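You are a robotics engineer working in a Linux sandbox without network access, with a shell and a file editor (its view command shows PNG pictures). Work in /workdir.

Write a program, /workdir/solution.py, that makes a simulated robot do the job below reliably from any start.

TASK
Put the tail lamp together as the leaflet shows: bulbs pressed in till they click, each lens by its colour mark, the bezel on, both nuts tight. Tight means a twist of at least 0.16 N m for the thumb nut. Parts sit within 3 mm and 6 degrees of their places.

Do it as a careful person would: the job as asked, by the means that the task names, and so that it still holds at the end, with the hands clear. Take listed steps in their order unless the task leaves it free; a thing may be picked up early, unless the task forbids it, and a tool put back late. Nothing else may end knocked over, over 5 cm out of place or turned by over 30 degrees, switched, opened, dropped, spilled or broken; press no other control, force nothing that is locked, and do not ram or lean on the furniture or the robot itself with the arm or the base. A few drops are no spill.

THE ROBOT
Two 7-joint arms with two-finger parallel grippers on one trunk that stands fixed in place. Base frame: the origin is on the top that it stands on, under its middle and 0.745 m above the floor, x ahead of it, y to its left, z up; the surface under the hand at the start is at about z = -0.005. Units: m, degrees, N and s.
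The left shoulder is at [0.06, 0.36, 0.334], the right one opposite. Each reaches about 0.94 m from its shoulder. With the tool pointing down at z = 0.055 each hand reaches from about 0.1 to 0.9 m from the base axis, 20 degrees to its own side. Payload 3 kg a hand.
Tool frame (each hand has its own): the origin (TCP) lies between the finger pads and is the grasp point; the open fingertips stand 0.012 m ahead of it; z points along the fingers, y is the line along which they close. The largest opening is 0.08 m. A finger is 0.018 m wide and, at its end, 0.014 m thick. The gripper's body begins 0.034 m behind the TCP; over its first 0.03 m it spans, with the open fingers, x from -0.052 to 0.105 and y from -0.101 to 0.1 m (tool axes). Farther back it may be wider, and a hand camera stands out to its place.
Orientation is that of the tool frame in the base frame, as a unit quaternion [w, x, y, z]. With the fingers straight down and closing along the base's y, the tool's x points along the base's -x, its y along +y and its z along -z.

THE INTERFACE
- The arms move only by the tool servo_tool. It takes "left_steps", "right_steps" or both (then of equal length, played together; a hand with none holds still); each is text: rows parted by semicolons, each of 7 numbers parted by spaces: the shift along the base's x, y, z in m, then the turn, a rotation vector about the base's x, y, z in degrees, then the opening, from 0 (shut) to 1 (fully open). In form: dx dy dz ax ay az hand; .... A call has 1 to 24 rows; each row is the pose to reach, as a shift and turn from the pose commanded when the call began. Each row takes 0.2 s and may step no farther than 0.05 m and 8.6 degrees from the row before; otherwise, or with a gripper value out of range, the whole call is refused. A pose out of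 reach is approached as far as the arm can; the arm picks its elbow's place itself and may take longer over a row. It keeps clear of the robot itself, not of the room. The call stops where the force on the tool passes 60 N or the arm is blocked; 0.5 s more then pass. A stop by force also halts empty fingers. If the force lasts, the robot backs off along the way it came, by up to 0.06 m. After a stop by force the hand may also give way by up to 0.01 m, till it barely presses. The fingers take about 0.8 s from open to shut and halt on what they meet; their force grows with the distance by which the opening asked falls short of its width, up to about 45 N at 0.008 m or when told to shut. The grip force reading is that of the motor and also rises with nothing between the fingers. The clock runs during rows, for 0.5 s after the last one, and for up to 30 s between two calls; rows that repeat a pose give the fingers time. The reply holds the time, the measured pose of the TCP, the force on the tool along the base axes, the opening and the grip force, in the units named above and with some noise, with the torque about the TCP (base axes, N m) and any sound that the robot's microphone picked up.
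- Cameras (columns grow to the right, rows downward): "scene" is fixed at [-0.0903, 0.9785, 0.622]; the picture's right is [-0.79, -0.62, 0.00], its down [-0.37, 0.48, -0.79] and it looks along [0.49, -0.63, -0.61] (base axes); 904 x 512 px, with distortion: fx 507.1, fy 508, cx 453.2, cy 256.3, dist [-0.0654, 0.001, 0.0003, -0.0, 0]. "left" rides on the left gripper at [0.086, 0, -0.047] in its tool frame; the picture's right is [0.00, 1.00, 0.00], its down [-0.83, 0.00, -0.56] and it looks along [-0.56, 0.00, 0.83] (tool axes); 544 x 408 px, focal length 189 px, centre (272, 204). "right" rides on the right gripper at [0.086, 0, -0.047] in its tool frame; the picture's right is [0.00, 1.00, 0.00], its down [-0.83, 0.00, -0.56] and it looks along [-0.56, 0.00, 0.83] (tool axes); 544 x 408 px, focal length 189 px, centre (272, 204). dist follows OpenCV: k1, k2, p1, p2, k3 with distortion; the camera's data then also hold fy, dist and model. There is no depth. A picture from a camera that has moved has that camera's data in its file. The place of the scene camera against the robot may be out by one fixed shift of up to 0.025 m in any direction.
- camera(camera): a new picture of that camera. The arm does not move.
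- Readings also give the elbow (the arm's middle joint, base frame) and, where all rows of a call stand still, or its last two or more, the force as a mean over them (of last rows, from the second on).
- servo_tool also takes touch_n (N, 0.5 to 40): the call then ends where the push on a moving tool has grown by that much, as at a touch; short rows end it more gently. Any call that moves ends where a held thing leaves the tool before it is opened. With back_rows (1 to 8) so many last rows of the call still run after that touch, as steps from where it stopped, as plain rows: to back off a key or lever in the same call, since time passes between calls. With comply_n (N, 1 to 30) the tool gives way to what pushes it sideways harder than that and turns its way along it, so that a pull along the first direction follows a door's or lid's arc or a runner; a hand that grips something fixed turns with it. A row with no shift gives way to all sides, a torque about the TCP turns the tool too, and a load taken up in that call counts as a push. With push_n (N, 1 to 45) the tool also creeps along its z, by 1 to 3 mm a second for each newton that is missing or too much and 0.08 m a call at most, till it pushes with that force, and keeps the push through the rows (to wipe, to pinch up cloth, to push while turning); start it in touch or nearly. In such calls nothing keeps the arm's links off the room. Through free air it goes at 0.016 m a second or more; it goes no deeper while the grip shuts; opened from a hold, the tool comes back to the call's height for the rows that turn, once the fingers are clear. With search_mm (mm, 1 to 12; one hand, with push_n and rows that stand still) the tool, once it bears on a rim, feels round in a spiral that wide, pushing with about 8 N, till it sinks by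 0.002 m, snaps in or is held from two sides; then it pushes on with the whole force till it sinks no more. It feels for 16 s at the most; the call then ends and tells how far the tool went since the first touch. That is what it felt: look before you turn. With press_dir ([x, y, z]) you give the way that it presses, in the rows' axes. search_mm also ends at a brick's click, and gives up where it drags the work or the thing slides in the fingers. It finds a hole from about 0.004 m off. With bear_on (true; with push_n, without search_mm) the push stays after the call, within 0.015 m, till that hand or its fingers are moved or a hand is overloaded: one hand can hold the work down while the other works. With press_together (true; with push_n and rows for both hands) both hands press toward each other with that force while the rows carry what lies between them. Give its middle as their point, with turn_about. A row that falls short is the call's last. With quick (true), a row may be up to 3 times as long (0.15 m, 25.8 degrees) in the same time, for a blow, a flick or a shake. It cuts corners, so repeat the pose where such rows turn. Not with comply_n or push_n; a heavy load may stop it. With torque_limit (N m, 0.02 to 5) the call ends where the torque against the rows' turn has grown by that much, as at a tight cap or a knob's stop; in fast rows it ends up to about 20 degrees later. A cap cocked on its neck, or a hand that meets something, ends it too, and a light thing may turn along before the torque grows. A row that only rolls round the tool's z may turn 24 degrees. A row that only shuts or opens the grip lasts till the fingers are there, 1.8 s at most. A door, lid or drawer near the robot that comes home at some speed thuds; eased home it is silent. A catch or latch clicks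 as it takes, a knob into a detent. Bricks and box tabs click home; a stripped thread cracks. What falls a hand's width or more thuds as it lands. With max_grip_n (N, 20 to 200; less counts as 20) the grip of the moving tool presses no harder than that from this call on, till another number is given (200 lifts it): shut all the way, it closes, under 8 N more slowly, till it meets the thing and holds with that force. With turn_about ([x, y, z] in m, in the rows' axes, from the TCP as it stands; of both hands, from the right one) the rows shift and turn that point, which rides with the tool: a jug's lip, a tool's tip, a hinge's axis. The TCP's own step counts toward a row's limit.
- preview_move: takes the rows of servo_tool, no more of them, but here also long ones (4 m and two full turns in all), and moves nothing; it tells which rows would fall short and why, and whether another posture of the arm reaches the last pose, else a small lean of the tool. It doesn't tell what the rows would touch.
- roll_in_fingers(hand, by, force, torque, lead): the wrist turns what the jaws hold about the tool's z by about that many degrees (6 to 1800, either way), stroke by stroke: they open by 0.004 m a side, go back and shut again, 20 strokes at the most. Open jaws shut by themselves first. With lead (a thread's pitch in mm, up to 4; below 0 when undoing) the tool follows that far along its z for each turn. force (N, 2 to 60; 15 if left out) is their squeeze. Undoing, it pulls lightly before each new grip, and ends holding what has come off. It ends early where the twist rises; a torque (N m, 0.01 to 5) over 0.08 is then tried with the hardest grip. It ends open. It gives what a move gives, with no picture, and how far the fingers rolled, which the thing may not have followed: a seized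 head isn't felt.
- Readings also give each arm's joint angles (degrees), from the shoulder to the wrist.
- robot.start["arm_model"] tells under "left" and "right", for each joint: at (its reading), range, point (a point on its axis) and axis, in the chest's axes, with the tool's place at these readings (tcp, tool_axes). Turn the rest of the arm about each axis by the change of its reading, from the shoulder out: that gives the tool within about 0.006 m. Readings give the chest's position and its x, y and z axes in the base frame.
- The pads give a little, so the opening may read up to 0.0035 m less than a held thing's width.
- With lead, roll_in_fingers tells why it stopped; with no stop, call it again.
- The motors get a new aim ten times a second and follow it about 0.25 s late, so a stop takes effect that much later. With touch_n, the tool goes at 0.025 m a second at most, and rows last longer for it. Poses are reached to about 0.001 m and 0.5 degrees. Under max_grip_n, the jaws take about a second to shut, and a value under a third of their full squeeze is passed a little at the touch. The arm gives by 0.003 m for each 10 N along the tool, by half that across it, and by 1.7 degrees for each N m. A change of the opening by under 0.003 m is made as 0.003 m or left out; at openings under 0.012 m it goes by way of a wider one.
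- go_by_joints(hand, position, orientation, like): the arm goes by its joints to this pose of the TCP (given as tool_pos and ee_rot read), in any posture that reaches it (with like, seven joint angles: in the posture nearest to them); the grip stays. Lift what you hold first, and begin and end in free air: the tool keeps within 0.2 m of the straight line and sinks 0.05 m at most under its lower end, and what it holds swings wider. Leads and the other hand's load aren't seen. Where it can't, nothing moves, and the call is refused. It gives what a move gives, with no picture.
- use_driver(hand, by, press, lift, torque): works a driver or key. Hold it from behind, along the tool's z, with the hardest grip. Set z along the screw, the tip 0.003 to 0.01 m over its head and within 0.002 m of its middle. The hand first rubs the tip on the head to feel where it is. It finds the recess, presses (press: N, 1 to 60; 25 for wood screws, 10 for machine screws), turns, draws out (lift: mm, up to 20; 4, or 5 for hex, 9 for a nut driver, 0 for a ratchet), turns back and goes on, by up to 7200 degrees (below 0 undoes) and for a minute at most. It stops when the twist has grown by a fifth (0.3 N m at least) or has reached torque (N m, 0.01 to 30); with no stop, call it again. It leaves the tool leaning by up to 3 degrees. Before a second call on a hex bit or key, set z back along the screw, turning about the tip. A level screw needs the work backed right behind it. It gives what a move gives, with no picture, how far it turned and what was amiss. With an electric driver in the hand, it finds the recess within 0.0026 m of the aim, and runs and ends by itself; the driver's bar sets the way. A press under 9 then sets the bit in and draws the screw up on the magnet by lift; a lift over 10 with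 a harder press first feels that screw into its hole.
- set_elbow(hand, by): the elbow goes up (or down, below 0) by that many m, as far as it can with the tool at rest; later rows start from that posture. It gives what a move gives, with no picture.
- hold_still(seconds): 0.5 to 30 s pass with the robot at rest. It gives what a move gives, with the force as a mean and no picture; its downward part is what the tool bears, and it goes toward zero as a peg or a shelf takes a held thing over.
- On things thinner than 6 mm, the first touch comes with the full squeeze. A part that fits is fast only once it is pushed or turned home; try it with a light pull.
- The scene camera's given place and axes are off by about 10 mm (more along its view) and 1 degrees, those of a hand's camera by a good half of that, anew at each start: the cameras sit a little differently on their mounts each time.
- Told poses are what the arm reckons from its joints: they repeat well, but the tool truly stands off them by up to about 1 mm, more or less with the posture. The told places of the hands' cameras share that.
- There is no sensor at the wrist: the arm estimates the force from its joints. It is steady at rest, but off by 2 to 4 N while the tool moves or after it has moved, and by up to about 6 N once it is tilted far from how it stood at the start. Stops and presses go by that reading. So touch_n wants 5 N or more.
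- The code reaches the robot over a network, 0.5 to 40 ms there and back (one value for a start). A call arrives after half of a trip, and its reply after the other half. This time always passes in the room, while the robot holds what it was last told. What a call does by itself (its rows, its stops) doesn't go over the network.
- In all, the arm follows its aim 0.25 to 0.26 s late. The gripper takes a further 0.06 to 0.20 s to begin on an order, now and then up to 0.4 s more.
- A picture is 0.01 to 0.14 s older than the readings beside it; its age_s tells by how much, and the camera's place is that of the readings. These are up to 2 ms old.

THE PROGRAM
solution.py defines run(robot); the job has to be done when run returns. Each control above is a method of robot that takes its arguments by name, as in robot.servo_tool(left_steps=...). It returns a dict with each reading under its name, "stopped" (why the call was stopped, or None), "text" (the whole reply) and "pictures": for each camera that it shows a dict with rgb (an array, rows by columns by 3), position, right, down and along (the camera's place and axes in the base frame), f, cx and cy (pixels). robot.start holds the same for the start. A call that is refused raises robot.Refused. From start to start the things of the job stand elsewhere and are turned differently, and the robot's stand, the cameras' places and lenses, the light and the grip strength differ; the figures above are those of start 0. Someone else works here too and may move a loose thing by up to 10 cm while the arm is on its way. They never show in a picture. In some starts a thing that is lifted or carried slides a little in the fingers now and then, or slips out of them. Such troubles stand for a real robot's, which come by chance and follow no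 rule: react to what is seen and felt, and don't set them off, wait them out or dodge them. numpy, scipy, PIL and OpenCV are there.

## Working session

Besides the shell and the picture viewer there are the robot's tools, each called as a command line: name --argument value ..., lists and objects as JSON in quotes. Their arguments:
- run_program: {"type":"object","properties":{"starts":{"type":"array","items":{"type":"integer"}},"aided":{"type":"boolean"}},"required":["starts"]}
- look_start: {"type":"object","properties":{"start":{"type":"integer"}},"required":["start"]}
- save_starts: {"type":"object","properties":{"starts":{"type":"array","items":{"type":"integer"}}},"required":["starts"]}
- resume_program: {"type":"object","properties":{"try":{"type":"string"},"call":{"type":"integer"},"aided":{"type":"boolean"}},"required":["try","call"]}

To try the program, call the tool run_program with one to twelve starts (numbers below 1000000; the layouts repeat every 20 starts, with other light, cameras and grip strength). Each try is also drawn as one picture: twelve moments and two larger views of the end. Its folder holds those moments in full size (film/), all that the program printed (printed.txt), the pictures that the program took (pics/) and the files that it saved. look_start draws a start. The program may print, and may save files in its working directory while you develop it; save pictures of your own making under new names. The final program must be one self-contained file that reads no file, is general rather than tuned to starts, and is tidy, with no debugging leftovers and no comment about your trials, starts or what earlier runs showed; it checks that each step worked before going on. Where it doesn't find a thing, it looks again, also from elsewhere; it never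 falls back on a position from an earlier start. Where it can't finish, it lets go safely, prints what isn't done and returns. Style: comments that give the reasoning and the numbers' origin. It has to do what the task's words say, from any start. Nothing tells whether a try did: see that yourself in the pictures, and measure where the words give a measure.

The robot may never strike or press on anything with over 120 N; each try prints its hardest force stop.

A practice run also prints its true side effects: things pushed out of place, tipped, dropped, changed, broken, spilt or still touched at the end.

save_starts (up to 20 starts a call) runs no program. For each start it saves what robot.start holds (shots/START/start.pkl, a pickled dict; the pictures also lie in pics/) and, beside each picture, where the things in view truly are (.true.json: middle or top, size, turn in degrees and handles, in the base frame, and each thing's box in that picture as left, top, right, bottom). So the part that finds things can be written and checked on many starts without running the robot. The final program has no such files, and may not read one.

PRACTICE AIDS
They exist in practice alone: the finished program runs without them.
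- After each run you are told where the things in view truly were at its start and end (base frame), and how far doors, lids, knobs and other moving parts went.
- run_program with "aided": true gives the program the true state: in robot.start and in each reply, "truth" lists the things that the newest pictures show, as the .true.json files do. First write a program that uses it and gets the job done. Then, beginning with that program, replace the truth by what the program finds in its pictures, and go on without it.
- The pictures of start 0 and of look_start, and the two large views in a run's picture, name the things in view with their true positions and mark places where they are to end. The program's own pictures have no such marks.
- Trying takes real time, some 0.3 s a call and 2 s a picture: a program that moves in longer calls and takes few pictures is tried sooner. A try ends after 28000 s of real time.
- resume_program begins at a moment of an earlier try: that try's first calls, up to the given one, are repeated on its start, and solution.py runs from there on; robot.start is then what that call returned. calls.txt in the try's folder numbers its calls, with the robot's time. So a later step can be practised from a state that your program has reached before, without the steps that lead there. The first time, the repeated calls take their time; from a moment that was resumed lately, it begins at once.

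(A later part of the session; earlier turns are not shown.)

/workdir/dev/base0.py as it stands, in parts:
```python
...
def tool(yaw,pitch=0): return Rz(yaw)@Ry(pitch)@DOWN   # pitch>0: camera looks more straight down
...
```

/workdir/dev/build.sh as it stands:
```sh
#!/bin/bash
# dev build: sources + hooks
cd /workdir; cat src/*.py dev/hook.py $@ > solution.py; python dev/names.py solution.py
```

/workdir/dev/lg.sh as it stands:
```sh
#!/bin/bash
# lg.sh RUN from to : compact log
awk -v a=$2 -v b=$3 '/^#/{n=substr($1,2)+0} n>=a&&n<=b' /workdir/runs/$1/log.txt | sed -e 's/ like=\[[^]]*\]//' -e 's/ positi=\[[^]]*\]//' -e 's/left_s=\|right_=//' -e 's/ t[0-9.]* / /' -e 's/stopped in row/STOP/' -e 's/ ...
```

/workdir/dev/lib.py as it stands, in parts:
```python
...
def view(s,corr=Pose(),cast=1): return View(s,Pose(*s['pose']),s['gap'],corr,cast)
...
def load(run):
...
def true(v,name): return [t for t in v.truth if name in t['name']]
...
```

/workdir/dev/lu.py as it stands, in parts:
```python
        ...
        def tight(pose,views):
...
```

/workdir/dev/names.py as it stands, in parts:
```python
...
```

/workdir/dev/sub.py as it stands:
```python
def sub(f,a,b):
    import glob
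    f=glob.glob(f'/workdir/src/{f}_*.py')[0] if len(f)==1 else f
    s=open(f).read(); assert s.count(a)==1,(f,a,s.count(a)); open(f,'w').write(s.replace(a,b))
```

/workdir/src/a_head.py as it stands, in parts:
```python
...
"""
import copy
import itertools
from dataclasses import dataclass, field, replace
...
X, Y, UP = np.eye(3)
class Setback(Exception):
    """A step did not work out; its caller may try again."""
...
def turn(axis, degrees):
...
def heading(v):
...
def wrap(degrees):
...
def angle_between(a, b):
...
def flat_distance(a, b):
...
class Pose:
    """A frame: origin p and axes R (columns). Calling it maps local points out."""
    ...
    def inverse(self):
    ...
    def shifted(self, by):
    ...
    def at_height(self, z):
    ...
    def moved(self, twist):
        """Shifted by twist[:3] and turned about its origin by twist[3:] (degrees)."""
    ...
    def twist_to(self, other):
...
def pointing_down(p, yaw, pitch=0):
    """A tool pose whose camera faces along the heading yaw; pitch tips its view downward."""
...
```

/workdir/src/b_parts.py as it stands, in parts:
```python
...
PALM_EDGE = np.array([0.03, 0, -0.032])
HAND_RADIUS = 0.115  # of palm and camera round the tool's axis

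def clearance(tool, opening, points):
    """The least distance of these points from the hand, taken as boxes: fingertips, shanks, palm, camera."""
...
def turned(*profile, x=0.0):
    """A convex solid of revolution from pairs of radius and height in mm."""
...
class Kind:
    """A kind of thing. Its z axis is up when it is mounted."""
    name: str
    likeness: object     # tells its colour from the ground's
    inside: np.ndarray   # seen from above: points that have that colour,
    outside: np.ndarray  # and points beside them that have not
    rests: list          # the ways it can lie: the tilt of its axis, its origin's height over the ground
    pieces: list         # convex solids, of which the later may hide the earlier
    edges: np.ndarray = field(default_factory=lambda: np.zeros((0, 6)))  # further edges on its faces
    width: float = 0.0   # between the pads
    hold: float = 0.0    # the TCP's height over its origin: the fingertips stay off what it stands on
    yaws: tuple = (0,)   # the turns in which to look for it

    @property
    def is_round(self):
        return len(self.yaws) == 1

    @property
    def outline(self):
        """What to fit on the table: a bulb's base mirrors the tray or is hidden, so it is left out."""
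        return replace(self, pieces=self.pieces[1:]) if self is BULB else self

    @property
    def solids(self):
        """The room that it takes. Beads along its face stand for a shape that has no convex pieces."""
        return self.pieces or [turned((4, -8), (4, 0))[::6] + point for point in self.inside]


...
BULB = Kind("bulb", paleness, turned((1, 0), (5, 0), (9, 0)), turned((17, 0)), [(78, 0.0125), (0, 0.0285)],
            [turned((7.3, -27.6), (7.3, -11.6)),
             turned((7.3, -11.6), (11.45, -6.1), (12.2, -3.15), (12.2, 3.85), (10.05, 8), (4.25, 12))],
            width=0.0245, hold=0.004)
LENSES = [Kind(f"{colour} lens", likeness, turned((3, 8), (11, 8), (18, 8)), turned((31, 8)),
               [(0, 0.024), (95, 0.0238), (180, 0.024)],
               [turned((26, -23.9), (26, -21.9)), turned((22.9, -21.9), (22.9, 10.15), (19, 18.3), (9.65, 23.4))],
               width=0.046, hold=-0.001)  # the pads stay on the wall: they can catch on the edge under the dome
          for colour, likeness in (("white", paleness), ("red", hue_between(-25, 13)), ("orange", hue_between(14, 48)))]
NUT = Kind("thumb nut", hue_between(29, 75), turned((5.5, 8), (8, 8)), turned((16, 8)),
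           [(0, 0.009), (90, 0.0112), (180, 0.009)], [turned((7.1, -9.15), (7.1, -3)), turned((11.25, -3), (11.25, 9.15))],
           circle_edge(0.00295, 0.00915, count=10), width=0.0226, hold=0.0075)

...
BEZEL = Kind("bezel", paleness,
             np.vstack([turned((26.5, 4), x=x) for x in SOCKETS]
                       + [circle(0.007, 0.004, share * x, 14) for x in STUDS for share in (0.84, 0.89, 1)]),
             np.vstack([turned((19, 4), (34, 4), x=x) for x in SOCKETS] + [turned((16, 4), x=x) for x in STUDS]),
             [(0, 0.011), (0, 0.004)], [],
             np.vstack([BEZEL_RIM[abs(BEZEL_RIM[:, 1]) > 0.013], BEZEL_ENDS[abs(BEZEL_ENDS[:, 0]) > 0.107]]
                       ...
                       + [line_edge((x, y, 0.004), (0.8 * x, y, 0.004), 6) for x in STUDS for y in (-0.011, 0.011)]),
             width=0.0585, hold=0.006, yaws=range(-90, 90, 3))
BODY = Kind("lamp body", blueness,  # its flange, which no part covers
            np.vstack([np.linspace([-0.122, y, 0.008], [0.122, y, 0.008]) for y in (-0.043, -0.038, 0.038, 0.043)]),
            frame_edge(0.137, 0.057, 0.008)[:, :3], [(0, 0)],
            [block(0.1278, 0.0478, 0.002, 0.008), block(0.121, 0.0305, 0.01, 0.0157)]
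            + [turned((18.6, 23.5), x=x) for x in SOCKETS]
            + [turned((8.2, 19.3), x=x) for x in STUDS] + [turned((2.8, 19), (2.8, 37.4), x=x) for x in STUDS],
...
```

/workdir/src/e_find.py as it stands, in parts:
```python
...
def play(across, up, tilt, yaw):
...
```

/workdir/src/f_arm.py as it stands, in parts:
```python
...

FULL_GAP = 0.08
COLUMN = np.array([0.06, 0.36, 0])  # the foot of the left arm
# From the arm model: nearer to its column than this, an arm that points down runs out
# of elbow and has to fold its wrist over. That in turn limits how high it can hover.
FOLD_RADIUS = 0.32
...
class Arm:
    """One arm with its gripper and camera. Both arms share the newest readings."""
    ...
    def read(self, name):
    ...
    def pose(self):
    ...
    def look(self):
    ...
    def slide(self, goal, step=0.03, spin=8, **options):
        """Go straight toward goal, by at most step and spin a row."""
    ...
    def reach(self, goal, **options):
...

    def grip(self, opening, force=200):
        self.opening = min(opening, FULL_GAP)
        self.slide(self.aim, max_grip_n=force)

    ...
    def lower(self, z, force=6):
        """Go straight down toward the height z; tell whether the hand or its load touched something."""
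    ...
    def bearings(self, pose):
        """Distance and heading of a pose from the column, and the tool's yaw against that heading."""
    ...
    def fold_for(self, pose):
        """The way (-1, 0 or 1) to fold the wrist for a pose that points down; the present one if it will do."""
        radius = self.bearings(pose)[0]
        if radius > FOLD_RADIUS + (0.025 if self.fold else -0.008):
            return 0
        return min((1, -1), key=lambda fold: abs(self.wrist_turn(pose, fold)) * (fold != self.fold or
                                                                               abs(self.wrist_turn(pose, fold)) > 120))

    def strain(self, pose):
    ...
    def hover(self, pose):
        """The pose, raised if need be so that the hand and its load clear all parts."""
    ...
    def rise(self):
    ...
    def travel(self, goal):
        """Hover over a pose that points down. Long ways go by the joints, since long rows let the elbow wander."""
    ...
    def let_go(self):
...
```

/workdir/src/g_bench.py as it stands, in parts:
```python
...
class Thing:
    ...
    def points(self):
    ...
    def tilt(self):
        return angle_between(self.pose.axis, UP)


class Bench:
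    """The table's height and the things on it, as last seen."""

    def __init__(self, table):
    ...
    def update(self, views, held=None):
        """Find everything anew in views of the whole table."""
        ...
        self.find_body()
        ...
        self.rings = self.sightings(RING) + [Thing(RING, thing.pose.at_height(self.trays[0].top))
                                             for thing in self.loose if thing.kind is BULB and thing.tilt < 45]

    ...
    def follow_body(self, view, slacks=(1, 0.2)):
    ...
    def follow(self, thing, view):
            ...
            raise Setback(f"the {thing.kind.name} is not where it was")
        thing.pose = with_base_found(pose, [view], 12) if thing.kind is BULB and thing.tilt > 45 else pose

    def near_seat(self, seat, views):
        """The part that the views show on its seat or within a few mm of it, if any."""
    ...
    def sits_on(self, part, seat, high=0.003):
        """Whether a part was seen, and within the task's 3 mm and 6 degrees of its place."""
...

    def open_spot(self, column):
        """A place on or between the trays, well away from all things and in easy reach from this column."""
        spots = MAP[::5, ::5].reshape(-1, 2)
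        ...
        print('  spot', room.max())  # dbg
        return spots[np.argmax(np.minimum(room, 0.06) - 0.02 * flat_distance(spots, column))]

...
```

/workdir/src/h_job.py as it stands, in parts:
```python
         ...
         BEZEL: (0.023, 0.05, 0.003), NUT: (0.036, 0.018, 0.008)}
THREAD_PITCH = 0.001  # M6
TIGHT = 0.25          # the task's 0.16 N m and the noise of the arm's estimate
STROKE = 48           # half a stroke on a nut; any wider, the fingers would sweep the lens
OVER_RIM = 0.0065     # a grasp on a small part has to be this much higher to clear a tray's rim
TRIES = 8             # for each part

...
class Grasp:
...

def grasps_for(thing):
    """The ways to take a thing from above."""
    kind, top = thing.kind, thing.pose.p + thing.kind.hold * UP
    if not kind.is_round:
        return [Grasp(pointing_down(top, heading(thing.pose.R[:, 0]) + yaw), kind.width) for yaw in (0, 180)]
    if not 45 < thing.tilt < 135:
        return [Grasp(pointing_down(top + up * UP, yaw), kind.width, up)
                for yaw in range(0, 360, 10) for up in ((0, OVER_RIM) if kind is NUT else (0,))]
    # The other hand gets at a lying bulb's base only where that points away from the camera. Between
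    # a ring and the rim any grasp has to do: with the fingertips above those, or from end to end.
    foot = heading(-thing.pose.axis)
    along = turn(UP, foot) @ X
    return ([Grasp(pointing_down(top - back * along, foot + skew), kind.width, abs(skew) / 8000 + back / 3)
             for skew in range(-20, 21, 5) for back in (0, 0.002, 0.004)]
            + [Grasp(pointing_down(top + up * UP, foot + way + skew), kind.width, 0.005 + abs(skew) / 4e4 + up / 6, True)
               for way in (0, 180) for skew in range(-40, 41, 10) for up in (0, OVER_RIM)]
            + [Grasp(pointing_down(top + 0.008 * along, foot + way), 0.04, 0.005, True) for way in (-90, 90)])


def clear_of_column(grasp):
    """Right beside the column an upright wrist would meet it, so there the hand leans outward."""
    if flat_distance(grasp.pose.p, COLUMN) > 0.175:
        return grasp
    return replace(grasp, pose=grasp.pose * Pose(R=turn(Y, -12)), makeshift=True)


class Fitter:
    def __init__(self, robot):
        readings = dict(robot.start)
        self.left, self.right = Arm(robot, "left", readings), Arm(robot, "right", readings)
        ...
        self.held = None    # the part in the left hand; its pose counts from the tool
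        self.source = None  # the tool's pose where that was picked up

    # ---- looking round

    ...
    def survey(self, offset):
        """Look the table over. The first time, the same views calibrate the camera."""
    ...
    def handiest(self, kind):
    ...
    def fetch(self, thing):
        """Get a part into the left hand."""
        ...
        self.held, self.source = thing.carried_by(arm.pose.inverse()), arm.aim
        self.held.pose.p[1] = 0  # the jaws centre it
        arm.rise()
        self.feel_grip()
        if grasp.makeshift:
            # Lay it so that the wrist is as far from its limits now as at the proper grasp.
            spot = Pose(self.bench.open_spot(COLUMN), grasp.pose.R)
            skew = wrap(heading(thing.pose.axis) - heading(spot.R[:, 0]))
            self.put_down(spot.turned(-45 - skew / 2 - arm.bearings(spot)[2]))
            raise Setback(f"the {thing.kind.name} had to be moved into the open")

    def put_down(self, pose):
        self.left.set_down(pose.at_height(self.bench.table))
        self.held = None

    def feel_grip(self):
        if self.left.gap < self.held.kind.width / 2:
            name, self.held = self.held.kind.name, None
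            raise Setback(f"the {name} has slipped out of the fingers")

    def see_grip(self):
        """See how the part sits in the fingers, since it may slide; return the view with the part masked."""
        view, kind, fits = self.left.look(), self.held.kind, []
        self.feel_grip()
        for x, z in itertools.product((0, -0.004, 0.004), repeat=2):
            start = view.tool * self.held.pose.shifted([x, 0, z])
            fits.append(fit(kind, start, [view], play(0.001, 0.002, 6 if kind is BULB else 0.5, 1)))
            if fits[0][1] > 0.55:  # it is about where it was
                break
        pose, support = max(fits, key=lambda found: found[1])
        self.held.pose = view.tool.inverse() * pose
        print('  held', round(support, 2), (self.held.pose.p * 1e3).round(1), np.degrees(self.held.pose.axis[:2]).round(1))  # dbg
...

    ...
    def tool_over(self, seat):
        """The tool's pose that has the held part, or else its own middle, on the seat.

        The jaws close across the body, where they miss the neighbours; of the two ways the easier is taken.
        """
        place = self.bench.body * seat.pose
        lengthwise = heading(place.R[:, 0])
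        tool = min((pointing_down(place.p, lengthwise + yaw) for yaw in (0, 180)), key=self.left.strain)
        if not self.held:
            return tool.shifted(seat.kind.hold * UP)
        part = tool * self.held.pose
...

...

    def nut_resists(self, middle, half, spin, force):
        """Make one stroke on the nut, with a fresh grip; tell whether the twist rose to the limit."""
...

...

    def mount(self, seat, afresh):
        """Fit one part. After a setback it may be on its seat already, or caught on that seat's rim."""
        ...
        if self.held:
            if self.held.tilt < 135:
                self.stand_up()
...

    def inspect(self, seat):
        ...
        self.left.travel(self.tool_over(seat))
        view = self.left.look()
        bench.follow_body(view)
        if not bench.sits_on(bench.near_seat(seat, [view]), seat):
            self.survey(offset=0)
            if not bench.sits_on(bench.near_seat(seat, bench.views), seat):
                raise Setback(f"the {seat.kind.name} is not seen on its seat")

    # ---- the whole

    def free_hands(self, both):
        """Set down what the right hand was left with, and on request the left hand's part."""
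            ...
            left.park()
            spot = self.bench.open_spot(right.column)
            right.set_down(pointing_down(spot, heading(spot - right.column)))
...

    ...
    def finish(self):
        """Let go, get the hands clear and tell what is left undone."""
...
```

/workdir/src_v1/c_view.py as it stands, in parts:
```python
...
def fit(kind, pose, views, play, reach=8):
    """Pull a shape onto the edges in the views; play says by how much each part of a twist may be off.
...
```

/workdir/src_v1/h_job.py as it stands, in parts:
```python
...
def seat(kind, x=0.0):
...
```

```bash
cd /workdir && dev/lg.sh 044_start212 578 597 130 | sed 's/ q\[[^]]*\]//' | grep "^#" | sed 's/ -> .* F/ F/' ; python - <<'EOF'
# total angle rolled until first XXX, per nut
import re,glob
for d in sorted(glob.glob('/workdir/runs/044*')):
    tot=0;out=[];last=None
    for l in open(d+'/log.txt'):
        if l.startswith('=='): tot=0; n=0
        if l.startswith('  short'): sh=l.split()[2]
        m=re.search(r'q\[([^\]]*)\]',l)
        if m:
            q=list(map(int,m.group(1).split()))
        if 'torque=' in l:
            a=-float(re.search(r'x\[([^\]]*)\]',l).group(1).split()[5]); rows=int(re.search(r'=(\d+)x',l).group(1))
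            s=re.search(r'in row (\d+)',l); tot+=a if not s else a*(int(s.group(1))-.5)/rows
        if l.startswith('  stops'):
            n=n+1 if 'X' in l else 0
            if n==3: out.append((round(tot),sh))
    print(d[-3:],out)
EOF
```

```text
#578 l 12x[0 0 -0.0003 -0 -0 96 0.38] F[0.2 0.1 -0.2] Tz-0.25 g0.0308/0.1  
#579 l 1x[0 0 0 0 0 0 0] max_gr=35 F[-0.4 -0.2 -0.1] Tz-0.24 g0.0226/37.7  
#580 l 12x[0 0 0 0 0 -96 0] torque=0.25 F[-1.4 0.0 -0.5] Tz-0.23 g0.0226/36.9 
#581 l 1x[0 0 0 0 0 0 0.38] max_gr=200 F[-0.8 0.1 -0.7] Tz-0.22 g0.0306/0.0  
#582 l 12x[0 0 -0.0002 -0 -0 96 0.38] F[0.0 -0.2 0.4] Tz-0.27 g0.0306/0.2  
#583 l 1x[0 0 0 0 0 0 0] max_gr=35 F[-0.5 -0.2 0.4] Tz-0.27 g0.0224/36.9  
#584 l 12x[0 0 0 0 0 -96 0] torque=0.25 F[-0.3 0.8 1.0] Tz-0.23 g0.0224/37.0  
#585 l 1x[0 0 0 0 0 0 0.38] max_gr=200 F[-0.3 0.7 0.3] Tz-0.22 g0.0304/0.0  
#586 l 7x[0 0 0 0 0 55 0.38] F[0.3 0.0 -0.7] Tz-0.17 g0.0304/0.1  
#587 l 1x[0 0 0 0 0 0 0] max_gr=200 F[0.4 -0.2 -0.8] Tz-0.21 g0.0226/36.7  
#588 l 8x[0 0 0 -0 -0 -14 0] torque=0.25 F[0.5 -0.2 0.0] Tz-0.25 g0.0226/36.7 
#589 l 1x[0 0 0 0 0 0 0.38] max_gr=200 F[0.1 0.2 -0.2] Tz-0.39 g0.0305/0.1  
#590 l 7x[0 0 0 0 0 55 0.38] F[1.2 0.6 -0.3] Tz-0.25 g0.0305/0.2  
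#591 l 1x[0 0 0 0 0 0 0] max_gr=35 F[1.5 1.3 0.2] Tz-0.16 g0.0227/36.8  
#592 l 12x[0 0 0 0 0 -96 0] torque=0.25 F[-0.4 0.3 -0.2] Tz-0.34 g0.0227/36.9  
#593 l 1x[0 0 0 0 0 0 0.38] max_gr=200 F[-0.5 -0.1 -0.4] Tz-0.28 g0.0307/0.1  
#594 l 7x[0 0 0 0 0 55 0.38] F[-0.8 0.5 -0.1] Tz-0.19 g0.0307/0.2  
#595 l 1x[0 0 0 0 0 0 0] max_gr=200 F[0.2 0.1 1.6] Tz-0.24 g0.0228/36.9  
#596 l 8x[0 0 0 -0 -0 -14 0] torque=0.25 F[-0.9 0.6 0.0] Tz-0.17 g0.0228/36.9 S
#597 l 1x[0 0 0 0 0 0 0.38] max_gr=200 F[-0.2 0.4 0.2] Tz-0.17 g0.0308/0.0  
200 [(2227, '6.2'), (2194, '6.2')]
201 [(2214, '5.6'), (2203, '5.1')]
202 [(2238, '5.9'), (2211, '5.7')]
203 []
204 [(2169, '6.1'), (2184, '5.6')]
212 [(2261, '5.8'), (36, '5.8'), (22, '5.8')]
216 [(2193, '5.8'), (2194, '6.0')]
218 [(2198, '6.2'), (2184, '5.5')]
```

```bash
cd /workdir && cat > dev/t2.py <<'EOF'
import re
def _run(robot):
    arm=Arm(robot,'left',dict(robot.start)); arm.opening=.0306; home=arm.pose.turned(-7)
    def nut():
        robot.camera(camera='left'); T=TRUTH['now']
        t=min([t for t in T if 'nut' in t['name']],key=lambda t:flat_distance(t['centre'],arm.pose.p)); b=[t for t in T if 'body' in t['name']][0]
        return int(wrap(t['yaw']-b['yaw'])),int(b['yaw'])
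    print('  res',nut())
    for push,lim,n in ((0,.15,5),(0,.2,4),(0,.25,4),(4,.25,3),(4,.3,3),(4,.4,3),(0,.3,3),(4,.5,2),(0,.4,2)):
        res=[]
        for k in range(n):
            arm.reach(home.turned(6)); arm.grip(0,200)
            if push: arm.slide(arm.aim.shifted(-push/1e3*UP),step=.002)
            f=arm.read('wrist_force')[2]
            arm.slide(arm.aim.turned(-11.99),spin=2,torque_limit=lim)
            s=arm.readings['stopped']; f2=arm.read('wrist_force')[2]
            arm.grip(.0306)
            res.append((int(re.search(r'row (\d+)',s).group(1)) if s else 0,*nut(),int(f),int(f2)))
        print('  res',push,lim,res)
EOF
dev/build.sh dev/t2.py
```

```text
(no output)
```

resume_program --try "runs/044_start212" --call 586 --aided true

```text
start 212: the program ran to its end; ended at 1026 s after 157 calls; force stops 0; side effects: none; picture: runs/045_start212/film.png
truly, at the start (base frame, m): lamp body middle [0.29, 0.156, 0.018], turned -138.0 degrees; orange lens middle [0.31, 0.464, 0.026], turned -88.0 degrees; red lens middle [0.304, 0.634, 0.026], turned -88.0 degrees; white lens middle [0.317, 0.549, 0.026], turned -88.0 degrees; chrome bezel middle [0.337, -0.109, 0.014], turned 1.0 degrees; pearl bulb middle [0.142, 0.602, 0.014], turned -132.0 degrees; pearl bulb middle [0.181, 0.559, 0.014], turned 77.0 degrees; pearl bulb middle [0.229, 0.531, 0.014], turned 127.0 degrees; thumb nut middle [0.223, 0.349, 0.008], turned 131.0 degrees; thumb nut middle [0.319, -0.185, 0.012], turned -89.0 degrees; tail lamp leaflet middle [0.568, 0.21, 0.131], turned -84.0 degrees; black parts tray middle [0.338, -0.139, 0.006], turned -89.0 degrees; black parts tray middle [0.267, 0.547, 0.006], turned -88.0 degrees
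truly, at the end (base frame, m): lamp body middle [0.266, 0.264, 0.018], turned 159.0 degrees; orange lens middle [0.319, 0.245, 0.038], turned -4.0 degrees; red lens middle [0.266, 0.265, 0.038], turned -163.0 degrees; white lens middle [0.214, 0.284, 0.038], turned 98.0 degrees; chrome bezel middle [0.266, 0.264, 0.022], turned 160.0 degrees; thumb nut middle [0.223, 0.349, 0.008], turned 131.0 degrees; thumb nut middle [0.367, 0.226, 0.035], turned 165.0 degrees; tail lamp leaflet middle [0.568, 0.21, 0.131], turned -84.0 degrees; black parts tray middle [0.267, 0.547, 0.006], turned -88.0 degrees; black parts tray middle [0.338, -0.139, 0.006], turned -89.0 degrees; red t-shirt middle [0.344, -0.378, 0.028], its own corners (two of the hem, then the upper outer ends) [[0.367, -0.386, 0.004], [0.336, -0.375, 0.055], [0.244, -0.387, 0.004], [0.439, -0.365, 0.004]], the middle of its top edge [0.244, -0.301, 0.006], 23% lying open; beige parts tray middle [0.207, 0.431, -0.257], turned -84.0 degrees; shallow basket middle [0.344, -0.365, 0.024], turned 6.0 degrees; picking tray middle [0.196, 0.54, -0.141], turned -84.0 degrees; toy coupe box middle [0.256, 0.592, -0.126], turned -82.0 degrees; plug caps box middle [0.19, 0.585, -0.128], turned -87.0 degrees
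calls 157 shots 30 cpu 1
```

```bash
cd /workdir && grep -E "^  res" runs/045_start212/log.txt | cut -c1-200
```

```text
  res (58, -138)
  res 0 0.15 [(2, 57, -138, 0, 0), (5, 49, -138, 0, 0), (0, 37, -138, 0, 0), (0, 25, -138, -1, 0), (5, 15, -138, 0, -1)]
  res 0 0.2 [(0, 11, -139, 0, 0), (3, 12, -141, 0, 2), (2, 13, -142, 0, 0), (2, 13, -143, 0, 0)]
  res 0 0.25 [(2, 14, -144, 1, 0), (2, 13, -144, 0, 1), (2, 13, -145, 0, 0), (2, 14, -146, 1, 0)]
  res 4 0.25 [(3, 12, -145, 11, 0), (2, 12, -146, 11, 0), (3, 11, -147, 13, 1)]
  res 4 0.3 [(4, 9, -150, 12, 0), (3, 8, -151, 12, -1), (2, 8, -153, 12, 0)]
  res 4 0.4 [(3, 8, -155, 12, 0), (3, 9, -156, 11, 1), (0, 7, -163, 13, 12)]
  res 0 0.3 [(4, 7, -165, -1, 0), (4, 7, -169, -1, -1), (0, 6, 180, 0, 0)]
  res 4 0.5 [(0, 6, 169, 13, 11), (0, 6, 167, 10, 9)]
  res 0 0.4 [(3, 6, 166, -1, 1), (6, 6, 159, 0, 1)]
```

```bash
cd /workdir && dev/lg.sh 044_start203 430 445 150 | sed 's/ q\[[^]]*\]//'; dev/lg.sh 044_start216 365 430 150 | grep -A1 -E "held|Setb|short" | grep -v "^--\|^#"; dev/lg.sh 044_start203 466 494 250 | grep -E "^ |#46[678]"
```

```text
#430 l 5x[0 0 0.0949 0 0 0 0] -> [0.437 -0.0781 0.1145] F[1.2 -0.1 -2.7] Tz-0.15 g0.0584/30.5  
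#431 l 9x[-0.1584 0.1841 0.01 -0 0 -0 0] -> [0.2784 0.1063 0.1247] F[-0.6 -1.3 -1.5] Tz0.08 g0.0582/28.3  
#432 go_by l -> [0.2277 0.65 0.1249] F[1.1 -1.2 -1.7] Tz-0.03 g0.0575/30.5  
#433 go_by l -> [0.2345 0.6874 0.1337] F[1.1 -1.4 -2.0] Tz-0.02 g0.0575/30.1  
#434 go_by l -> [0.224 0.7201 0.1408] F[1.3 -3.7 -2.2] Tz0.02 g0.0575/29.8  
#435 go_by l -> [0.2 0.7362 0.1411] F[-1.1 -0.8 -0.5] Tz-0.04 g0.0575/30.1  
#436 go_by l -> [0.1716 0.731 0.1352] F[-1.6 -2.9 -0.6] Tz-0.18 g0.0575/30.3  
#437 go_by l -> [0.1525 0.7 0.1251] F[-0.6 -0.3 -1.5] Tz-0.02 g0.0575/30.0  
#438 go_by l -> [0.1555 0.6489 0.1167] F[1.0 0.0 -1.3] Tz-0.06 g0.0575/30.5  
#439 go_by l -> [0.187 0.5893 0.1197] F[-0.5 -1.3 -2.0] Tz-0.03 g0.0575/30.6  
#440 go_by l -> [0.3146 0.2857 0.1198] F[-0.9 -1.2 -0.5] Tz0.15 g0.0575/30.0  
#441 l 2x[0.0356 -0.0103 -0.0068 0.13 0.06 -0 0] -> [0.3497 0.2761 0.113] F[-2.3 -0.7 -1.7] Tz0.06 g0.0575/30.1  
#443 shot 49
  held 0.37 [-0.3  0.1 11. ] [-0.3  0. ]
    truth chrome bezel [0.349, 0.276, 0.102] err [0.4 0.3 0.2] tilt 0 0.1 yaw -90.0 -80.5
Setback: the bezel has shifted in the fingers.
#444 l 2x[-0.0356 0.0103 0.0068 -0.13 -0.06 0 0] -> [0.3149 0.2865 0.1199] F[2.6 -0.4 -1.6] Tz-0.06 g0.0575/30.4  
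#445 go_by l -> [0.1925 0.5896 0.1201] F[0.4 -0.5 -2.0] Tz-0.14 g0.0575/30.1  
  held 0.4 [ 0.3 -0.1 11.2] [0.1 0. ]
    truth chrome bezel [0.404, 0.245, 0.104] err [-0.1  1.  -0.5] tilt 0 0.2 yaw 115.0 108.4
Setback: the bezel has shifted in the fingers.
  held 0.33 [-2.3  0.2 12.4] [ 0.6 -0.1]
    truth chrome bezel [0.405, 0.244, 0.104] err [ 0.4  0.  -0.8] tilt 0 0.4 yaw 121.0 110.7
Setback: the bezel has shifted in the fingers.
#467 shot 54
#468 go_by l -> [0.367 -0.0866 0.2579] F[-0.8 -2.3 1.5] Tz-0.24 g0.0423/0.0 q[58 15 -4 108 4 77 9] stopped (left hand): the held thing left the tool; the comma heard: thud
  sight bezel [(0.73, [0.3488, -0.0749, 0.014], 2), (0.33, [0.3971, -0.1024, 0.014], 0)]
  sight thumb nut [(0.75, [0.4232, -0.1599, 0.012], 0), (0.69, [0.2667, 0.4532, 0.012], 0), (0.31, [0.0966, 0.7018, 0.0102], 90)]
  sight ring [(0.9, [0.2317, 0.5796, 0.013], 0), (0.89, [0.2237, 0.6441, 0.013], 0), (0.88, [0.2398, 0.5151, 0.013], 0)]
  filled 0.08 0.24 [-1.3 -3.5 -3.4] 0.8
    truth chrome bezel [0.349, -0.074, 0.015] err [  1.1 349.8   6.9] tilt 2 0.0 yaw 150.0 -81.4
```

```bash
cd /workdir && dev/lg.sh 044_start204 590 600 330 ; dev/lg.sh 044_start204 636 652 170 | grep "^#" | head -12
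```

```text
#590 l 5x[0 0 0.0971 0 0 0 0] -> [0.3318 0.4297 0.1109] F[0.7 2.1 -1.2] Tz0.02 g0.0224/25.1 q[-61 14 54 148 154 -26 -34]  
#591 l 1x[-0.0153 -0.004 0.0089 -0 0 0 0] -> [0.317 0.4264 0.1197] F[1.1 0.4 -0.3] Tz0.07 g0.0224/24.3 q[-67 10 58 150 160 -26 -40]  
#592 go_by l -> [0.3129 0.2816 0.1199] F[0.6 1.1 -0.1] Tz0.19 g0.0224/25.1 q[-32 9 55 150 162 -26 -90]  
#593 l 3x[0.076 -0.0235 -0.005 0.03 -0.03 0 0] -> [0.3894 0.2583 0.1143] F[0.4 0.0 -0.4] Tz0.18 g0.0224/25.5 q[-22 22 47 136 149 -33 -79]  
#595 shot 67
  held 0.77 [-0.7  0.1  7.8] [-0.4 -0. ]
    truth thumb nut [0.389, 0.26, 0.106] err [ 0.4 -1.   0.6] tilt 0 0.2 yaw -53.0 -76.8
  body 0.88 [ 1.2  0.2 -0.1 -0.   0.   0. ]
    truth lamp body [0.322, 0.175, 0.012] err [ 0.7 -0.4  0.4] tilt 0 0.0 yaw 51.0 51.1
#596 l 23x[0.0017 0.0011 -0.0598 -0.37 -0.42 -179.96 0] -> [0.3898 0.2587 0.0619] F[0.7 0.1 -0.8] Tz0.23 g0.0224/25.2 q[-27 35 56 140 120 -33 -208]  left hand out of reach, approached as far as the arm can: row 21 (row 21: joint 6, 7 at its end (1 is at the shoulder); short by 0.002 m and 7.0 degrees)
Setback: the left hand was held up on its way.
#597 l 3x[0 0 0.0531 0 0 0 0] -> [0.3884 0.2589 0.0688] F[0.0 0.9 -1.2] Tz-0.11 g0.0224/25.1 q[-29 34 58 141 121 -33 -208]  left hand out of reach, approached as far as the arm can: row 1 (row 1: joint 6, 7 at its end (1 is at the shoulder); short by 0.01 m and 1.0 degrees)
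#598 l 4x[-0.0751 0.0231 0.0512 0.66 0.64 0 0] -> [0.3216 0.2787 0.1121] F[0.7 1.8 -1.3] Tz0.06 g0.0224/25.0 q[-51 25 81 154 128 -33 -210]  left hand out of reach, approached as far as the arm can: row 4 (row 4: joint 6, 7 at its end (1 is at the shoulder); short by 0.012 m and 1.0 degrees)
#599 go_by l -> [0.3166 0.4265 0.1198] F[-0.1 0.1 -1.0] Tz0.27 g0.0224/24.8 q[-62 9 53 150 163 -26 -45]  
#600 l 1x[0.0153 0.004 -0.0089 0 0 0 0] -> [0.3311 0.4304 0.1105] F[-0.4 -0.2 -0.3] Tz0.18 g0.0224/24.9 q[-57 13 49 147 157 -26 -38]  
#636 go_by l -> [0.3135 0.6703 0.1396] F[0.3 0.4 -0.6] Tz0.25 g0.0385/0.1 q[-54 -1 -8 160 -70 1 22]  
#637 go_by l -> [0.3232 0.6431 0.1338] F[2.0 -0.1 -0.3] Tz0.25 g0.0385/0.0 q[-54 1 -9 157 -96 -5 8]  
#638 go_by l -> [0.3063 0.6108 0.1246] F[2.3 0.1 -0.5] Tz0.19 g0.0385/0.0 q[-32 4 -31 154 -121 -12 -6]  
#639 go_by l -> [0.2613 0.5876 0.1159] F[0.7 0.7 0.0] Tz0.15 g0.0385/0.0 q[-18 6 -46 153 -138 -19 -29]  
#640 go_by l -> [0.1953 0.585 0.1198] F[0.1 0.6 -0.3] Tz0.15 g0.0385/0.1 q[-13 9 -52 150 -162 -26 -45]  
#641 go_by l -> [0.3163 0.4271 0.1194] F[1.3 -0.1 -1.1] Tz0.23 g0.0385/0.2 q[32 9 -52 150 -164 -26 -44]  
#642 l 1x[0.0141 0.0037 -0.0091 0 0 0 0.48] -> [0.3304 0.4312 0.1104] F[-0.1 -0.2 -0.9] Tz0.27 g0.0385/0.2 q[28 13 -48 147 -158 -26 -51]  
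#644 shot 74
#645 l 1x[0.0009 0.0002 0.0001 0 0 0 0.48] -> [0.3313 0.4313 0.1106] F[-0.1 0.5 -0.7] Tz0.22 g0.0385/0.1 q[27 13 -48 147 -158 -26 -51]  
#646 l 1x[0 0 0 0 0 0 0.48] max_gr=200 -> [0.3311 0.4312 0.1107] F[-0.1 0.5 -0.5] Tz0.21 g0.0385/0.0 q[27 13 -48 147 -158 -26 -51]  
#647 l 24x[0 0 -0.0696 0 0 0 0.48] touch_=6 -> [0.3315 0.4311 0.0412] F[-0.2 0.2 -0.2] Tz0.34 g0.0385/0.1 q[4 22 -29 148 -140 -16 -72]  
#648 l 2x[0 0 -0.0058 0 0 0 0.48] touch_=6 -> [0.3319 0.4311 0.0356] F[0.7 0.5 0.2] Tz0.17 g0.0385/0.0 q[2 23 -27 148 -139 -15 -73]  
```

```bash
cd /workdir && python - <<'EOF'
exec(open('dev/sub.py').read())
def between(f,a,b,new):
    s=open(f).read(); i=s.index(a); j=s.index(b,i); open(f,'w').write(s[:i]+new+s[j:])
open('dev/sub.py','a').write('''
def between(f,a,b,new):
    import glob
    f=glob.glob(f'/workdir/src/{f}_*.py')[0]; s=open(f).read(); i=s.index(a); j=s.index(b,i); open(f,'w').write(s[:i]+new+s[j:])
''')
exec(open('dev/sub.py').read())
between('h','    def nut_resists(','    def mount(','''    def stroke_nut(self, middle, gently):
        """Make one stroke, from a fresh grip; tell whether the twist rose to the limit."""
        arm, half = self.left, 10 if gently else STROKE
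        arm.reach(middle.turned(half).shifted(max(self.thread_left, 0) * UP))
        arm.grip(0, FIRMEST if gently else 25)
        if arm.gap < NUT.width / 2:
            raise Setback("there is no nut on the stud")
        if gently:  # this bears down with 12 N, which helps the lamp's weight to keep it from turning along
            arm.slide(arm.aim.shifted(-0.004 * UP), step=0.002)
        return self.twist_nut(arm.aim.turned(-2 * half).shifted(-THREAD_PITCH * half / 180 * UP), 2.5 if gently else 8)

    def twist_nut(self, goal, spin):
        arm, before = self.left, self.left.pose
        arm.slide(goal, spin=spin, torque_limit=TIGHT)
        resisted = "torque" in (arm.readings["stopped"] or "")
        self.thread_left += THREAD_PITCH * before.twist_to(arm.pose)[5] / 360
        print('  stops', 'oX'[resisted] if spin < 8 else '.1'[resisted], round(self.thread_left * 360e3))  # dbg
        arm.grip(NUT.width + 0.008)
        return resisted

    def screw_down(self, seat):
        """Run the nut down in long strokes, and make the last half turn in short, slow ones until it is tight.

        The torque reading wanders, now and then by as much as the limit, so it takes four stops in a row.
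        """
        arm = self.left
        if self.held:  # the thread has to catch before the fingers let go
            place, self.held = arm.pose(self.held.pose.p), None
            self.twist_nut(Pose(place, turn(UP, -STROKE)) * arm.aim.shifted(-place), spin=8)
        else:
            arm.grip(NUT.width + 0.008)
            arm.travel(self.tool_over(seat))
            self.bench.follow_body(arm.look())
            arm.travel(self.tool_over(seat))
            arm.lower(self.tool_over(seat).p[2] + THREAD)
            place = arm.pose.p
        lowest, stops = self.tool_over(seat), 0
        middle, end = Pose(place, lowest.R).at_height(lowest.p[2]), min(self.thread_left, 0) - THREAD_PITCH / 2
        while stops < 4:
            if self.thread_left < end:
                raise Setback("the nut did not come tight")
            stops = stops + 1 if self.stroke_nut(middle, gently=stops or self.thread_left < THREAD_PITCH / 2) else 0

''')
sub('h','''THREAD_PITCH = 0.001  # M6
''','''THREAD_PITCH = 0.001  # M6
THREAD = 0.006        # a nut's way from where it catches down to the bezel
''')
sub('h','''        self.source = None  # the tool's pose where that was picked up
''','''        self.source = None  # the tool's pose where that was picked up
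        self.thread_left = THREAD
''')
sub('h','''        self.held.pose.p[1] = 0  # the jaws centre it
''','''        self.held.pose.p[1] = 0  # the jaws centre it
        self.thread_left = THREAD
''')
sub('f','''FULL_GAP = 0.08
''','''FULL_GAP = 0.08
FIRMEST = 200  # the limit on the grip that means none
''')
sub('f','force=200','force=FIRMEST')
between('h','        view = self.left.look()\n        bench.follow_body(view)','    # ---- the whole','''        view = self.left.look()
        with contextlib.suppress(Setback):
            bench.follow_body(view)
            if bench.sits_on(bench.near_seat(seat, [view]), seat):
                return
        self.survey(offset=0)
        if not bench.sits_on(bench.near_seat(seat, bench.views), seat):
            raise Setback(f"the {seat.kind.name} is not seen on its seat")

''')
sub('a','import copy\n','import contextlib\nimport copy\n')
# sticky fold / way
sub('f','''        radius = self.bearings(pose)[0]
        if radius > FOLD_RADIUS + (0.025 if self.fold else -0.008):
            return 0
''','''        leeway = 0.008 * (flat_distance(pose.p, self.aim.p) < 0.02)  # a small correction is no reason to change
        if self.bearings(pose)[0] > FOLD_RADIUS + (0.02 + leeway if self.fold else -0.005 - leeway):
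            return 0
''')
sub('h','''        tool = min((pointing_down(place.p, lengthwise + yaw) for yaw in (0, 180)), key=self.left.strain)
''','''        tool = min((pointing_down(place.p, lengthwise + yaw) for yaw in (0, 180)),
                   key=lambda pose: self.left.strain(pose) - 3 * pose.R[:, 0] @ self.left.aim.R[:, 0])
''')
sub('h','of the two ways the easier is taken.\n','of the two ways the easier\n        is taken, and in a near tie the present one.\n')
between('h','def grasps_for(thing):','def clear_of_column','''def grasps_for(thing):
    """The ways to take a thing from above."""
    kind, top = thing.kind, thing.pose.p + thing.kind.hold * UP
    lengthwise = heading(thing.pose.R[:, 0])
    if kind is BODY:
        return [Grasp(pointing_down(top, lengthwise + way), kind.width) for way in (0, 180)]
    if kind is BEZEL:  # its middle ring has 16 flats; held on the corners between them, it would swivel
        return [Grasp(pointing_down(top + up * UP, lengthwise + way + skew), kind.width, 2 * up + abs(skew) / 8000)
                for way in (0, 180) for skew in np.arange(-3, 4, 2) * 180 / 16 for up in (0, 0.003)]
    if thing.is_upright:
        return [Grasp(pointing_down(top + up * UP, yaw), kind.width, up)
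                for yaw in range(0, 360, 10) for up in ((0, OVER_RIM) if kind is NUT else (0,))]
    waist = thing.pose(kind.waist * UP)
    top = np.r_[waist[:2], max(waist[2], thing.points[:, 2].min() + 0.012) + 0.004]
    lean = 0 if kind is BULB else -LEAN
    if thing.tilt > 150:
        return [Grasp(pointing_down(top + up * UP, yaw, lean), kind.width, up) for yaw in range(0, 360, 10) for up in (0, 0.004)]
    # A lying part can be stood up only where its foot points away from the camera. Between a ring
    # and the rim any grasp has to do: with the fingertips above those, or from end to end.
    foot = heading(-thing.pose.axis)
    along, ends = turn(UP, foot) @ X, np.percentile(np.vstack(kind.pieces)[:, 2], (0, 100))
    return ([Grasp(pointing_down(top - back * along, foot + skew, lean), kind.width, abs(skew) / 8000 + back / 3)
             for skew in range(-20, 21, 5) for back in (0, 0.002, 0.004)]
            + [Grasp(pointing_down(top + up * UP, foot + way + skew), kind.width, 0.005 + abs(skew) / 4e4 + up / 6, True)
               for way in (0, 180) for skew in range(-40, 41, 10) for up in (0, OVER_RIM)]
            + [Grasp(pointing_down(top - ends.mean() * along, foot + way), np.ptp(ends), 0.005, True) for way in (-90, 90)])


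''')
sub('h','turn(Y, -12)), makeshift','turn(Y, -LEAN)), makeshift')
sub('h','''TRIES = 8 ''','''LEAN, TIP = 13, 55    # how far a hand near the table can pitch, with its camera going down and going up
TRIES = 8 ''')
sub('b','''    yaws: tuple = (0,) ''','''    waist: float = 0.0   # where along its axis to take it when it has toppled
    yaws: tuple = (0,) ''')
sub('b','width=0.046, hold=-0.001)','width=0.046, hold=-0.001, waist=-0.005)')
sub('b','width=0.0226, hold=0.0075)','width=0.0226, hold=0.0075, waist=0.003)')
sub('b','[(0, 0.009), (90, 0.0112), (180, 0.009)], [turned','[(0, 0.009), (90, 0.0112), (180, 0.009), (56, 0.011)],\n           [turned')
sub('b','width=0.0585, hold=0.006','width=0.0575, hold=0.006')
sub('g','''        return angle_between(self.pose.axis, UP)
''','''        return angle_between(self.pose.axis, UP)

    @property
    def is_upright(self):
        return self.tilt < 30
''')
sub('g','thing.kind is BULB and thing.tilt < 45','thing.kind is BULB and thing.is_upright')
sub('g','thing.kind is BULB and thing.tilt > 45','thing.kind is BULB and not thing.is_upright')
sub('g','''    def open_spot(self, column):
        """A place on or between the trays, well away from all things and in easy reach from this column."""''','''    def open_spots(self, column):
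        """Places on or between the trays, well away from all things and in easy reach from this column; the best first."""''')
sub('g','spots[np.argmax(np.minimum(room, 0.06) - 0.02 * flat_distance(spots, column))]','spots[np.argsort(0.02 * flat_distance(spots, column) - np.minimum(room, 0.06))][:max(np.sum(room > 0.04), 30)]')
sub('h','self.bench.open_spot(COLUMN)','self.bench.open_spots(COLUMN)[0]')
sub('h','self.bench.open_spot(right.column)','self.bench.open_spots(right.column)[0]')
sub('h','''had to be moved into the open")
''','''had to be moved into the open")
        if thing.kind is not BULB and not thing.is_upright:
            self.tip_up()
            raise Setback(f"the {thing.kind.name} had toppled")

    def tip_up(self):
        """Set a toppled lens or nut down, tipped so far toward upright that it falls onto its next face."""
        arm, obstacles = self.left, self.bench.obstacles()
        # The wrist bends that far only with the fingers pointing away from the column.
        poses = [pointing_down(spot + 0.025 * UP, heading(spot - COLUMN) + yaw, TIP)
                 for spot in self.bench.open_spots(COLUMN)[::3] for yaw in (-100, -130, -160)]
        goal = max(poses, key=lambda pose: min(clearance(pose, FULL_GAP, obstacles), 0.02,
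                                               flat_distance(pose(WRIST), COLUMN) - FOLD_RADIUS))
        print('  tip', clearance(goal, FULL_GAP, obstacles), np.round(arm.bearings(goal), 3))  # dbg
        level = goal * Pose(R=turn(Y, -TIP))
        arm.travel(level)
        arm.slide(arm.hover(goal), spin=5)
        arm.lower(self.bench.table)
        arm.let_go()
        self.held = None
        arm.slide(arm.hover(level), spin=5)
''')
sub('b','''HAND_RADIUS = ''','''WRIST = np.array([0, 0, -0.21])
HAND_RADIUS = ''')
sub('h','            if self.held.tilt < 135:','            if seat.kind is BULB and self.held.tilt < 135:')
between('h','        view, kind, fits = ','        self.held.pose = view.tool.inverse() * pose','''        view, kind = self.left.look(), self.held.kind
        self.feel_grip()
        slack = play(0.001, 0.002, 6 if kind is BULB else 0.5, 1)
        pose, support = fit(kind, view.tool * self.held.pose, [view], slack)
        # If it isn't where it was, try in turn each way that it can move between the pads.
        for way in np.diag(play(0.003, 0.003, 4, 4))[[2, 0, 4, 5] * 2]:
            if support < 0.55:
                starts = [view.tool * (view.tool.inverse() * pose).moved(step * way) for step in range(-3, 4)]
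                pose, support = max((fit(kind, start, [view], slack) for start in starts), key=lambda found: found[1])
''')
EOF
dev/build.sh; cat dev/lib.py
```

```text
import glob,pickle,sys,time,json
for _f in sorted(glob.glob('/workdir/src/[a-z]_*.py')): exec(compile(open(_f).read(),_f,'exec'))
np.set_printoptions(suppress=True,precision=3,linewidth=200)
def shots(run):
    out=[]; f=open(run+'/shots.pk','rb')
    while True:
        try: s=pickle.load(f)
        except Exception: return out
        s['rgb']=cv2.imdecode(s['rgb'],1); out.append(s)
def view(s,corr=Pose(),cast=1): return View(s,Pose(*s['pose']),s['gap'],corr,cast)
def montage(ims,nc,name='dev/m.png'):
    ims=[np.uint8(np.clip(i,0,255)) for i in ims]
    while len(ims)%nc: ims.append(ims[0]*0)
    cv2.imwrite(name,np.vstack([np.hstack(ims[r:r+nc]) for r in range(0,len(ims),nc)])[...,::-1])
def load(run):
    S=shots(run); cast=colour_cast([view(s) for s in S[:6]])
    try: p,R,z=pickle.load(open(run+'/cal.pk','rb'))
    except OSError: c,z=calibrate([view(s,cast=cast) for s in S[:6]]); p,R=c.p,c.R; pickle.dump((p,R,z),open(run+'/cal.pk','wb'))
    V=[view(s,Pose(p,R),cast) for s in S]
    for s,v in zip(S,V): v.truth=s['truth'] or []; v.tag=s['tag']
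    return V,z
def true(v,name): return [t for t in v.truth if name in t['name']]
def crop(v,p,half,size=300,marks=(),gamma=.8):
    c=v.project(np.array(p)); sc=size/(2*half*v.focal/v.camera.local(p)[2]); M=np.array([[sc,0,size/2-sc*c[0]],[0,sc,size/2-sc*c[1]]])
    im=np.uint8(255*(np.clip(cv2.warpAffine(v.rgb,M,(size,size),flags=cv2.INTER_CUBIC),0,255)/255)**gamma)
    for uv,col in marks:
        for u in uv: cv2.circle(im,np.int32(np.round((u-c)*sc+size/2)),1,col,-1)
    return im
```

```bash
cd /workdir && cat > dev/t.py <<'EOF'
exec(open('dev/lib.py').read())
def truth(t): print('     yaw',round(heading(t.pose.R[:,0]),1),[ (x['yaw'],((t.pose.p-x['centre'])*1e3).round(1)) for x in true(v,'bezel')])
class A: pass
for run,tags in (('044_start203',['#443']),('044_start216',['#369','#392'])):
    V,z=load('runs/'+run)
    for v in V:
        if v.tag in tags:
            f=Fitter.__new__(Fitter); f.left=A(); f.left.look=lambda:v; f.left.gap=.058; f.held=Thing(BEZEL,Pose([0,0,.006],turn(Y,180)))
            t=time.time()
            try: f.see_grip()
            except Setback as e: print(e)
            print(time.time()-t)
EOF
python dev/t.py
cat > dev/t2.py <<'EOF'
def _run(robot):
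    f=Fitter(robot); arm=f.left; rng=np.random.default_rng(int(robot.start['left_tool_pos'][0]*1e4))
    for a in (f.right,arm): a.slide(a.aim.at_height(max(a.aim.p[2],.32)))
    f.survey(0)
    for kind in (NUT,LENSES[rng.integers(3)],NUT,LENSES[rng.integers(3)]):
        print('==',kind.name)
        try: f.fetch(f.handiest(kind))
        except Setback as e: print('Setback:',e); f.survey(0); continue
        spot=f.bench.open_spots(COLUMN); spot=spot[np.argmax(flat_distance(spot,COLUMN)*(np.arange(len(spot))<len(spot)/2+1))]
        P=pointing_down(spot,heading(spot-COLUMN)-150); arm.travel(P)
        arm.slide((P*Pose(R=turn(Y,80))).at_height(.115)); arm.lower(.07); arm.grip(.08); f.held=None; arm.rise(); arm.slide(arm.hover(P))
        for k in range(6):
            try:
                f.free_hands(True); f.survey(4*(k%3))
                things=[t for t in f.bench.loose if t.kind is kind]
                if not things: raise Setback('not seen')
                th=min(things,key=lambda t:flat_distance(t.pose.p,spot)) if k==0 or kind is not NUT else min(things,key=lambda t:flat_distance(t.pose.p,last))
                print('  target',th.pose.p,round(th.tilt))
                try: f.fetch(th)
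                finally: last=arm.aim.p
                f.see_grip(); print('  OK',k); f.put_down(f.source); f.survey(0); break
            except Setback as e: print('Setback:',e)
    f.finish()
EOF
dev/build.sh dev/t2.py
```

```text
  held 0.8 [ 0.4  0.  10.6] [-0.2 -0.2]
     yaw 90.3 [(-90.0, array([ 0.6, -0.4,  0.6]))]
0.17418956756591797
  held 0.82 [-0.  -0.1 11.4] [ 0.1 -0.1]
     yaw -65.4 [(115.0, array([ 0.1,  0.7, -0.7]))]
0.19624972343444824
  held 0.83 [-1.1  0.3 11.7] [ 0.  -0.1]
     yaw -59.3 [(121.0, array([0.1, 1.1, 0. ]))]
0.2027604579925537
```

run_program --starts '[205,207]' --aided true

```text
start 205: the program ran to its end; ended at 1083 s after 608 calls; force stops 0; side effects: none; picture: runs/046_start205/film.png
truly, at the start (base frame, m): lamp body middle [0.328, 0.159, 0.014], turned -135.0 degrees; orange lens middle [0.461, 0.455, 0.023], turned -96.0 degrees; red lens middle [0.477, 0.624, 0.023], turned -96.0 degrees; white lens middle [0.479, 0.538, 0.023], turned -96.0 degrees; chrome bezel middle [0.343, -0.086, 0.01], turned -2.0 degrees; pearl bulb middle [0.399, 0.661, 0.01], turned 160.0 degrees; pearl bulb middle [0.366, 0.555, 0.01], turned -10.0 degrees; pearl bulb middle [0.371, 0.514, 0.02], turned -96.0 degrees; thumb nut middle [0.365, 0.451, 0.008], turned -96.0 degrees; thumb nut middle [0.321, -0.16, 0.008], turned -92.0 degrees; tail lamp leaflet middle [0.637, 0.154, 0.128], turned -94.0 degrees; black parts tray middle [0.429, 0.543, 0.002], turned -96.0 degrees; black parts tray middle [0.342, -0.115, 0.002], turned -92.0 degrees
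truly, at the end (base frame, m): lamp body middle [0.328, 0.159, 0.014], turned -135.0 degrees; orange lens middle [0.461, 0.455, 0.023], turned -96.0 degrees; red lens middle [0.43, 0.062, 0.019], turned 175.0 degrees; white lens middle [0.456, 0.615, 0.023], turned 140.0 degrees; chrome bezel middle [0.343, -0.086, 0.01], turned -2.0 degrees; pearl bulb middle [0.399, 0.661, 0.01], turned 158.0 degrees; pearl bulb middle [0.366, 0.553, 0.01], turned -51.0 degrees; pearl bulb middle [0.371, 0.514, 0.02], turned -96.0 degrees; thumb nut middle [0.365, 0.451, 0.008], turned -96.0 degrees; thumb nut middle [0.389, 0.378, 0.004], turned 59.0 degrees; black parts tray middle [0.429, 0.543, 0.002], turned -96.0 degrees; red t-shirt middle [0.31, -0.363, 0.024], its own corners (two of the hem, then the upper outer ends) [[0.331, -0.375, 0.001], [0.303, -0.359, 0.052], [0.211, -0.352, 0.0], [0.406, -0.369, 0.0]], the middle of its top edge [0.228, -0.268, 0.003], 23% lying open; shallow basket middle [0.313, -0.35, 0.02], turned -6.0 degrees
calls 608 shots 135 cpu 242

start 207: the program ran to its end; ended at 796 s after 457 calls; force stops 0; side effects: none; picture: runs/046_start207/film.png
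truly, at the start (base frame, m): lamp body middle [0.311, 0.12, 0.015], turned 166.0 degrees; orange lens middle [0.45, 0.356, 0.023], turned -96.0 degrees; red lens middle [0.467, 0.525, 0.023], turned -96.0 degrees; white lens middle [0.468, 0.44, 0.023], turned -96.0 degrees; chrome bezel middle [0.308, -0.194, 0.011], turned -4.0 degrees; pearl bulb middle [0.35, 0.53, 0.011], turned -103.0 degrees; pearl bulb middle [0.402, 0.488, 0.011], turned -113.0 degrees; pearl bulb middle [0.292, 0.409, 0.011], turned -161.0 degrees; thumb nut middle [0.354, 0.353, 0.009], turned -96.0 degrees; thumb nut middle [0.283, -0.267, 0.009], turned -94.0 degrees; black parts tray middle [0.418, 0.445, 0.003], turned -96.0 degrees; tail lamp leaflet middle [0.616, 0.037, 0.128], turned -101.0 degrees
truly, at the end (base frame, m): 
calls 457 shots 103 cpu 162
```

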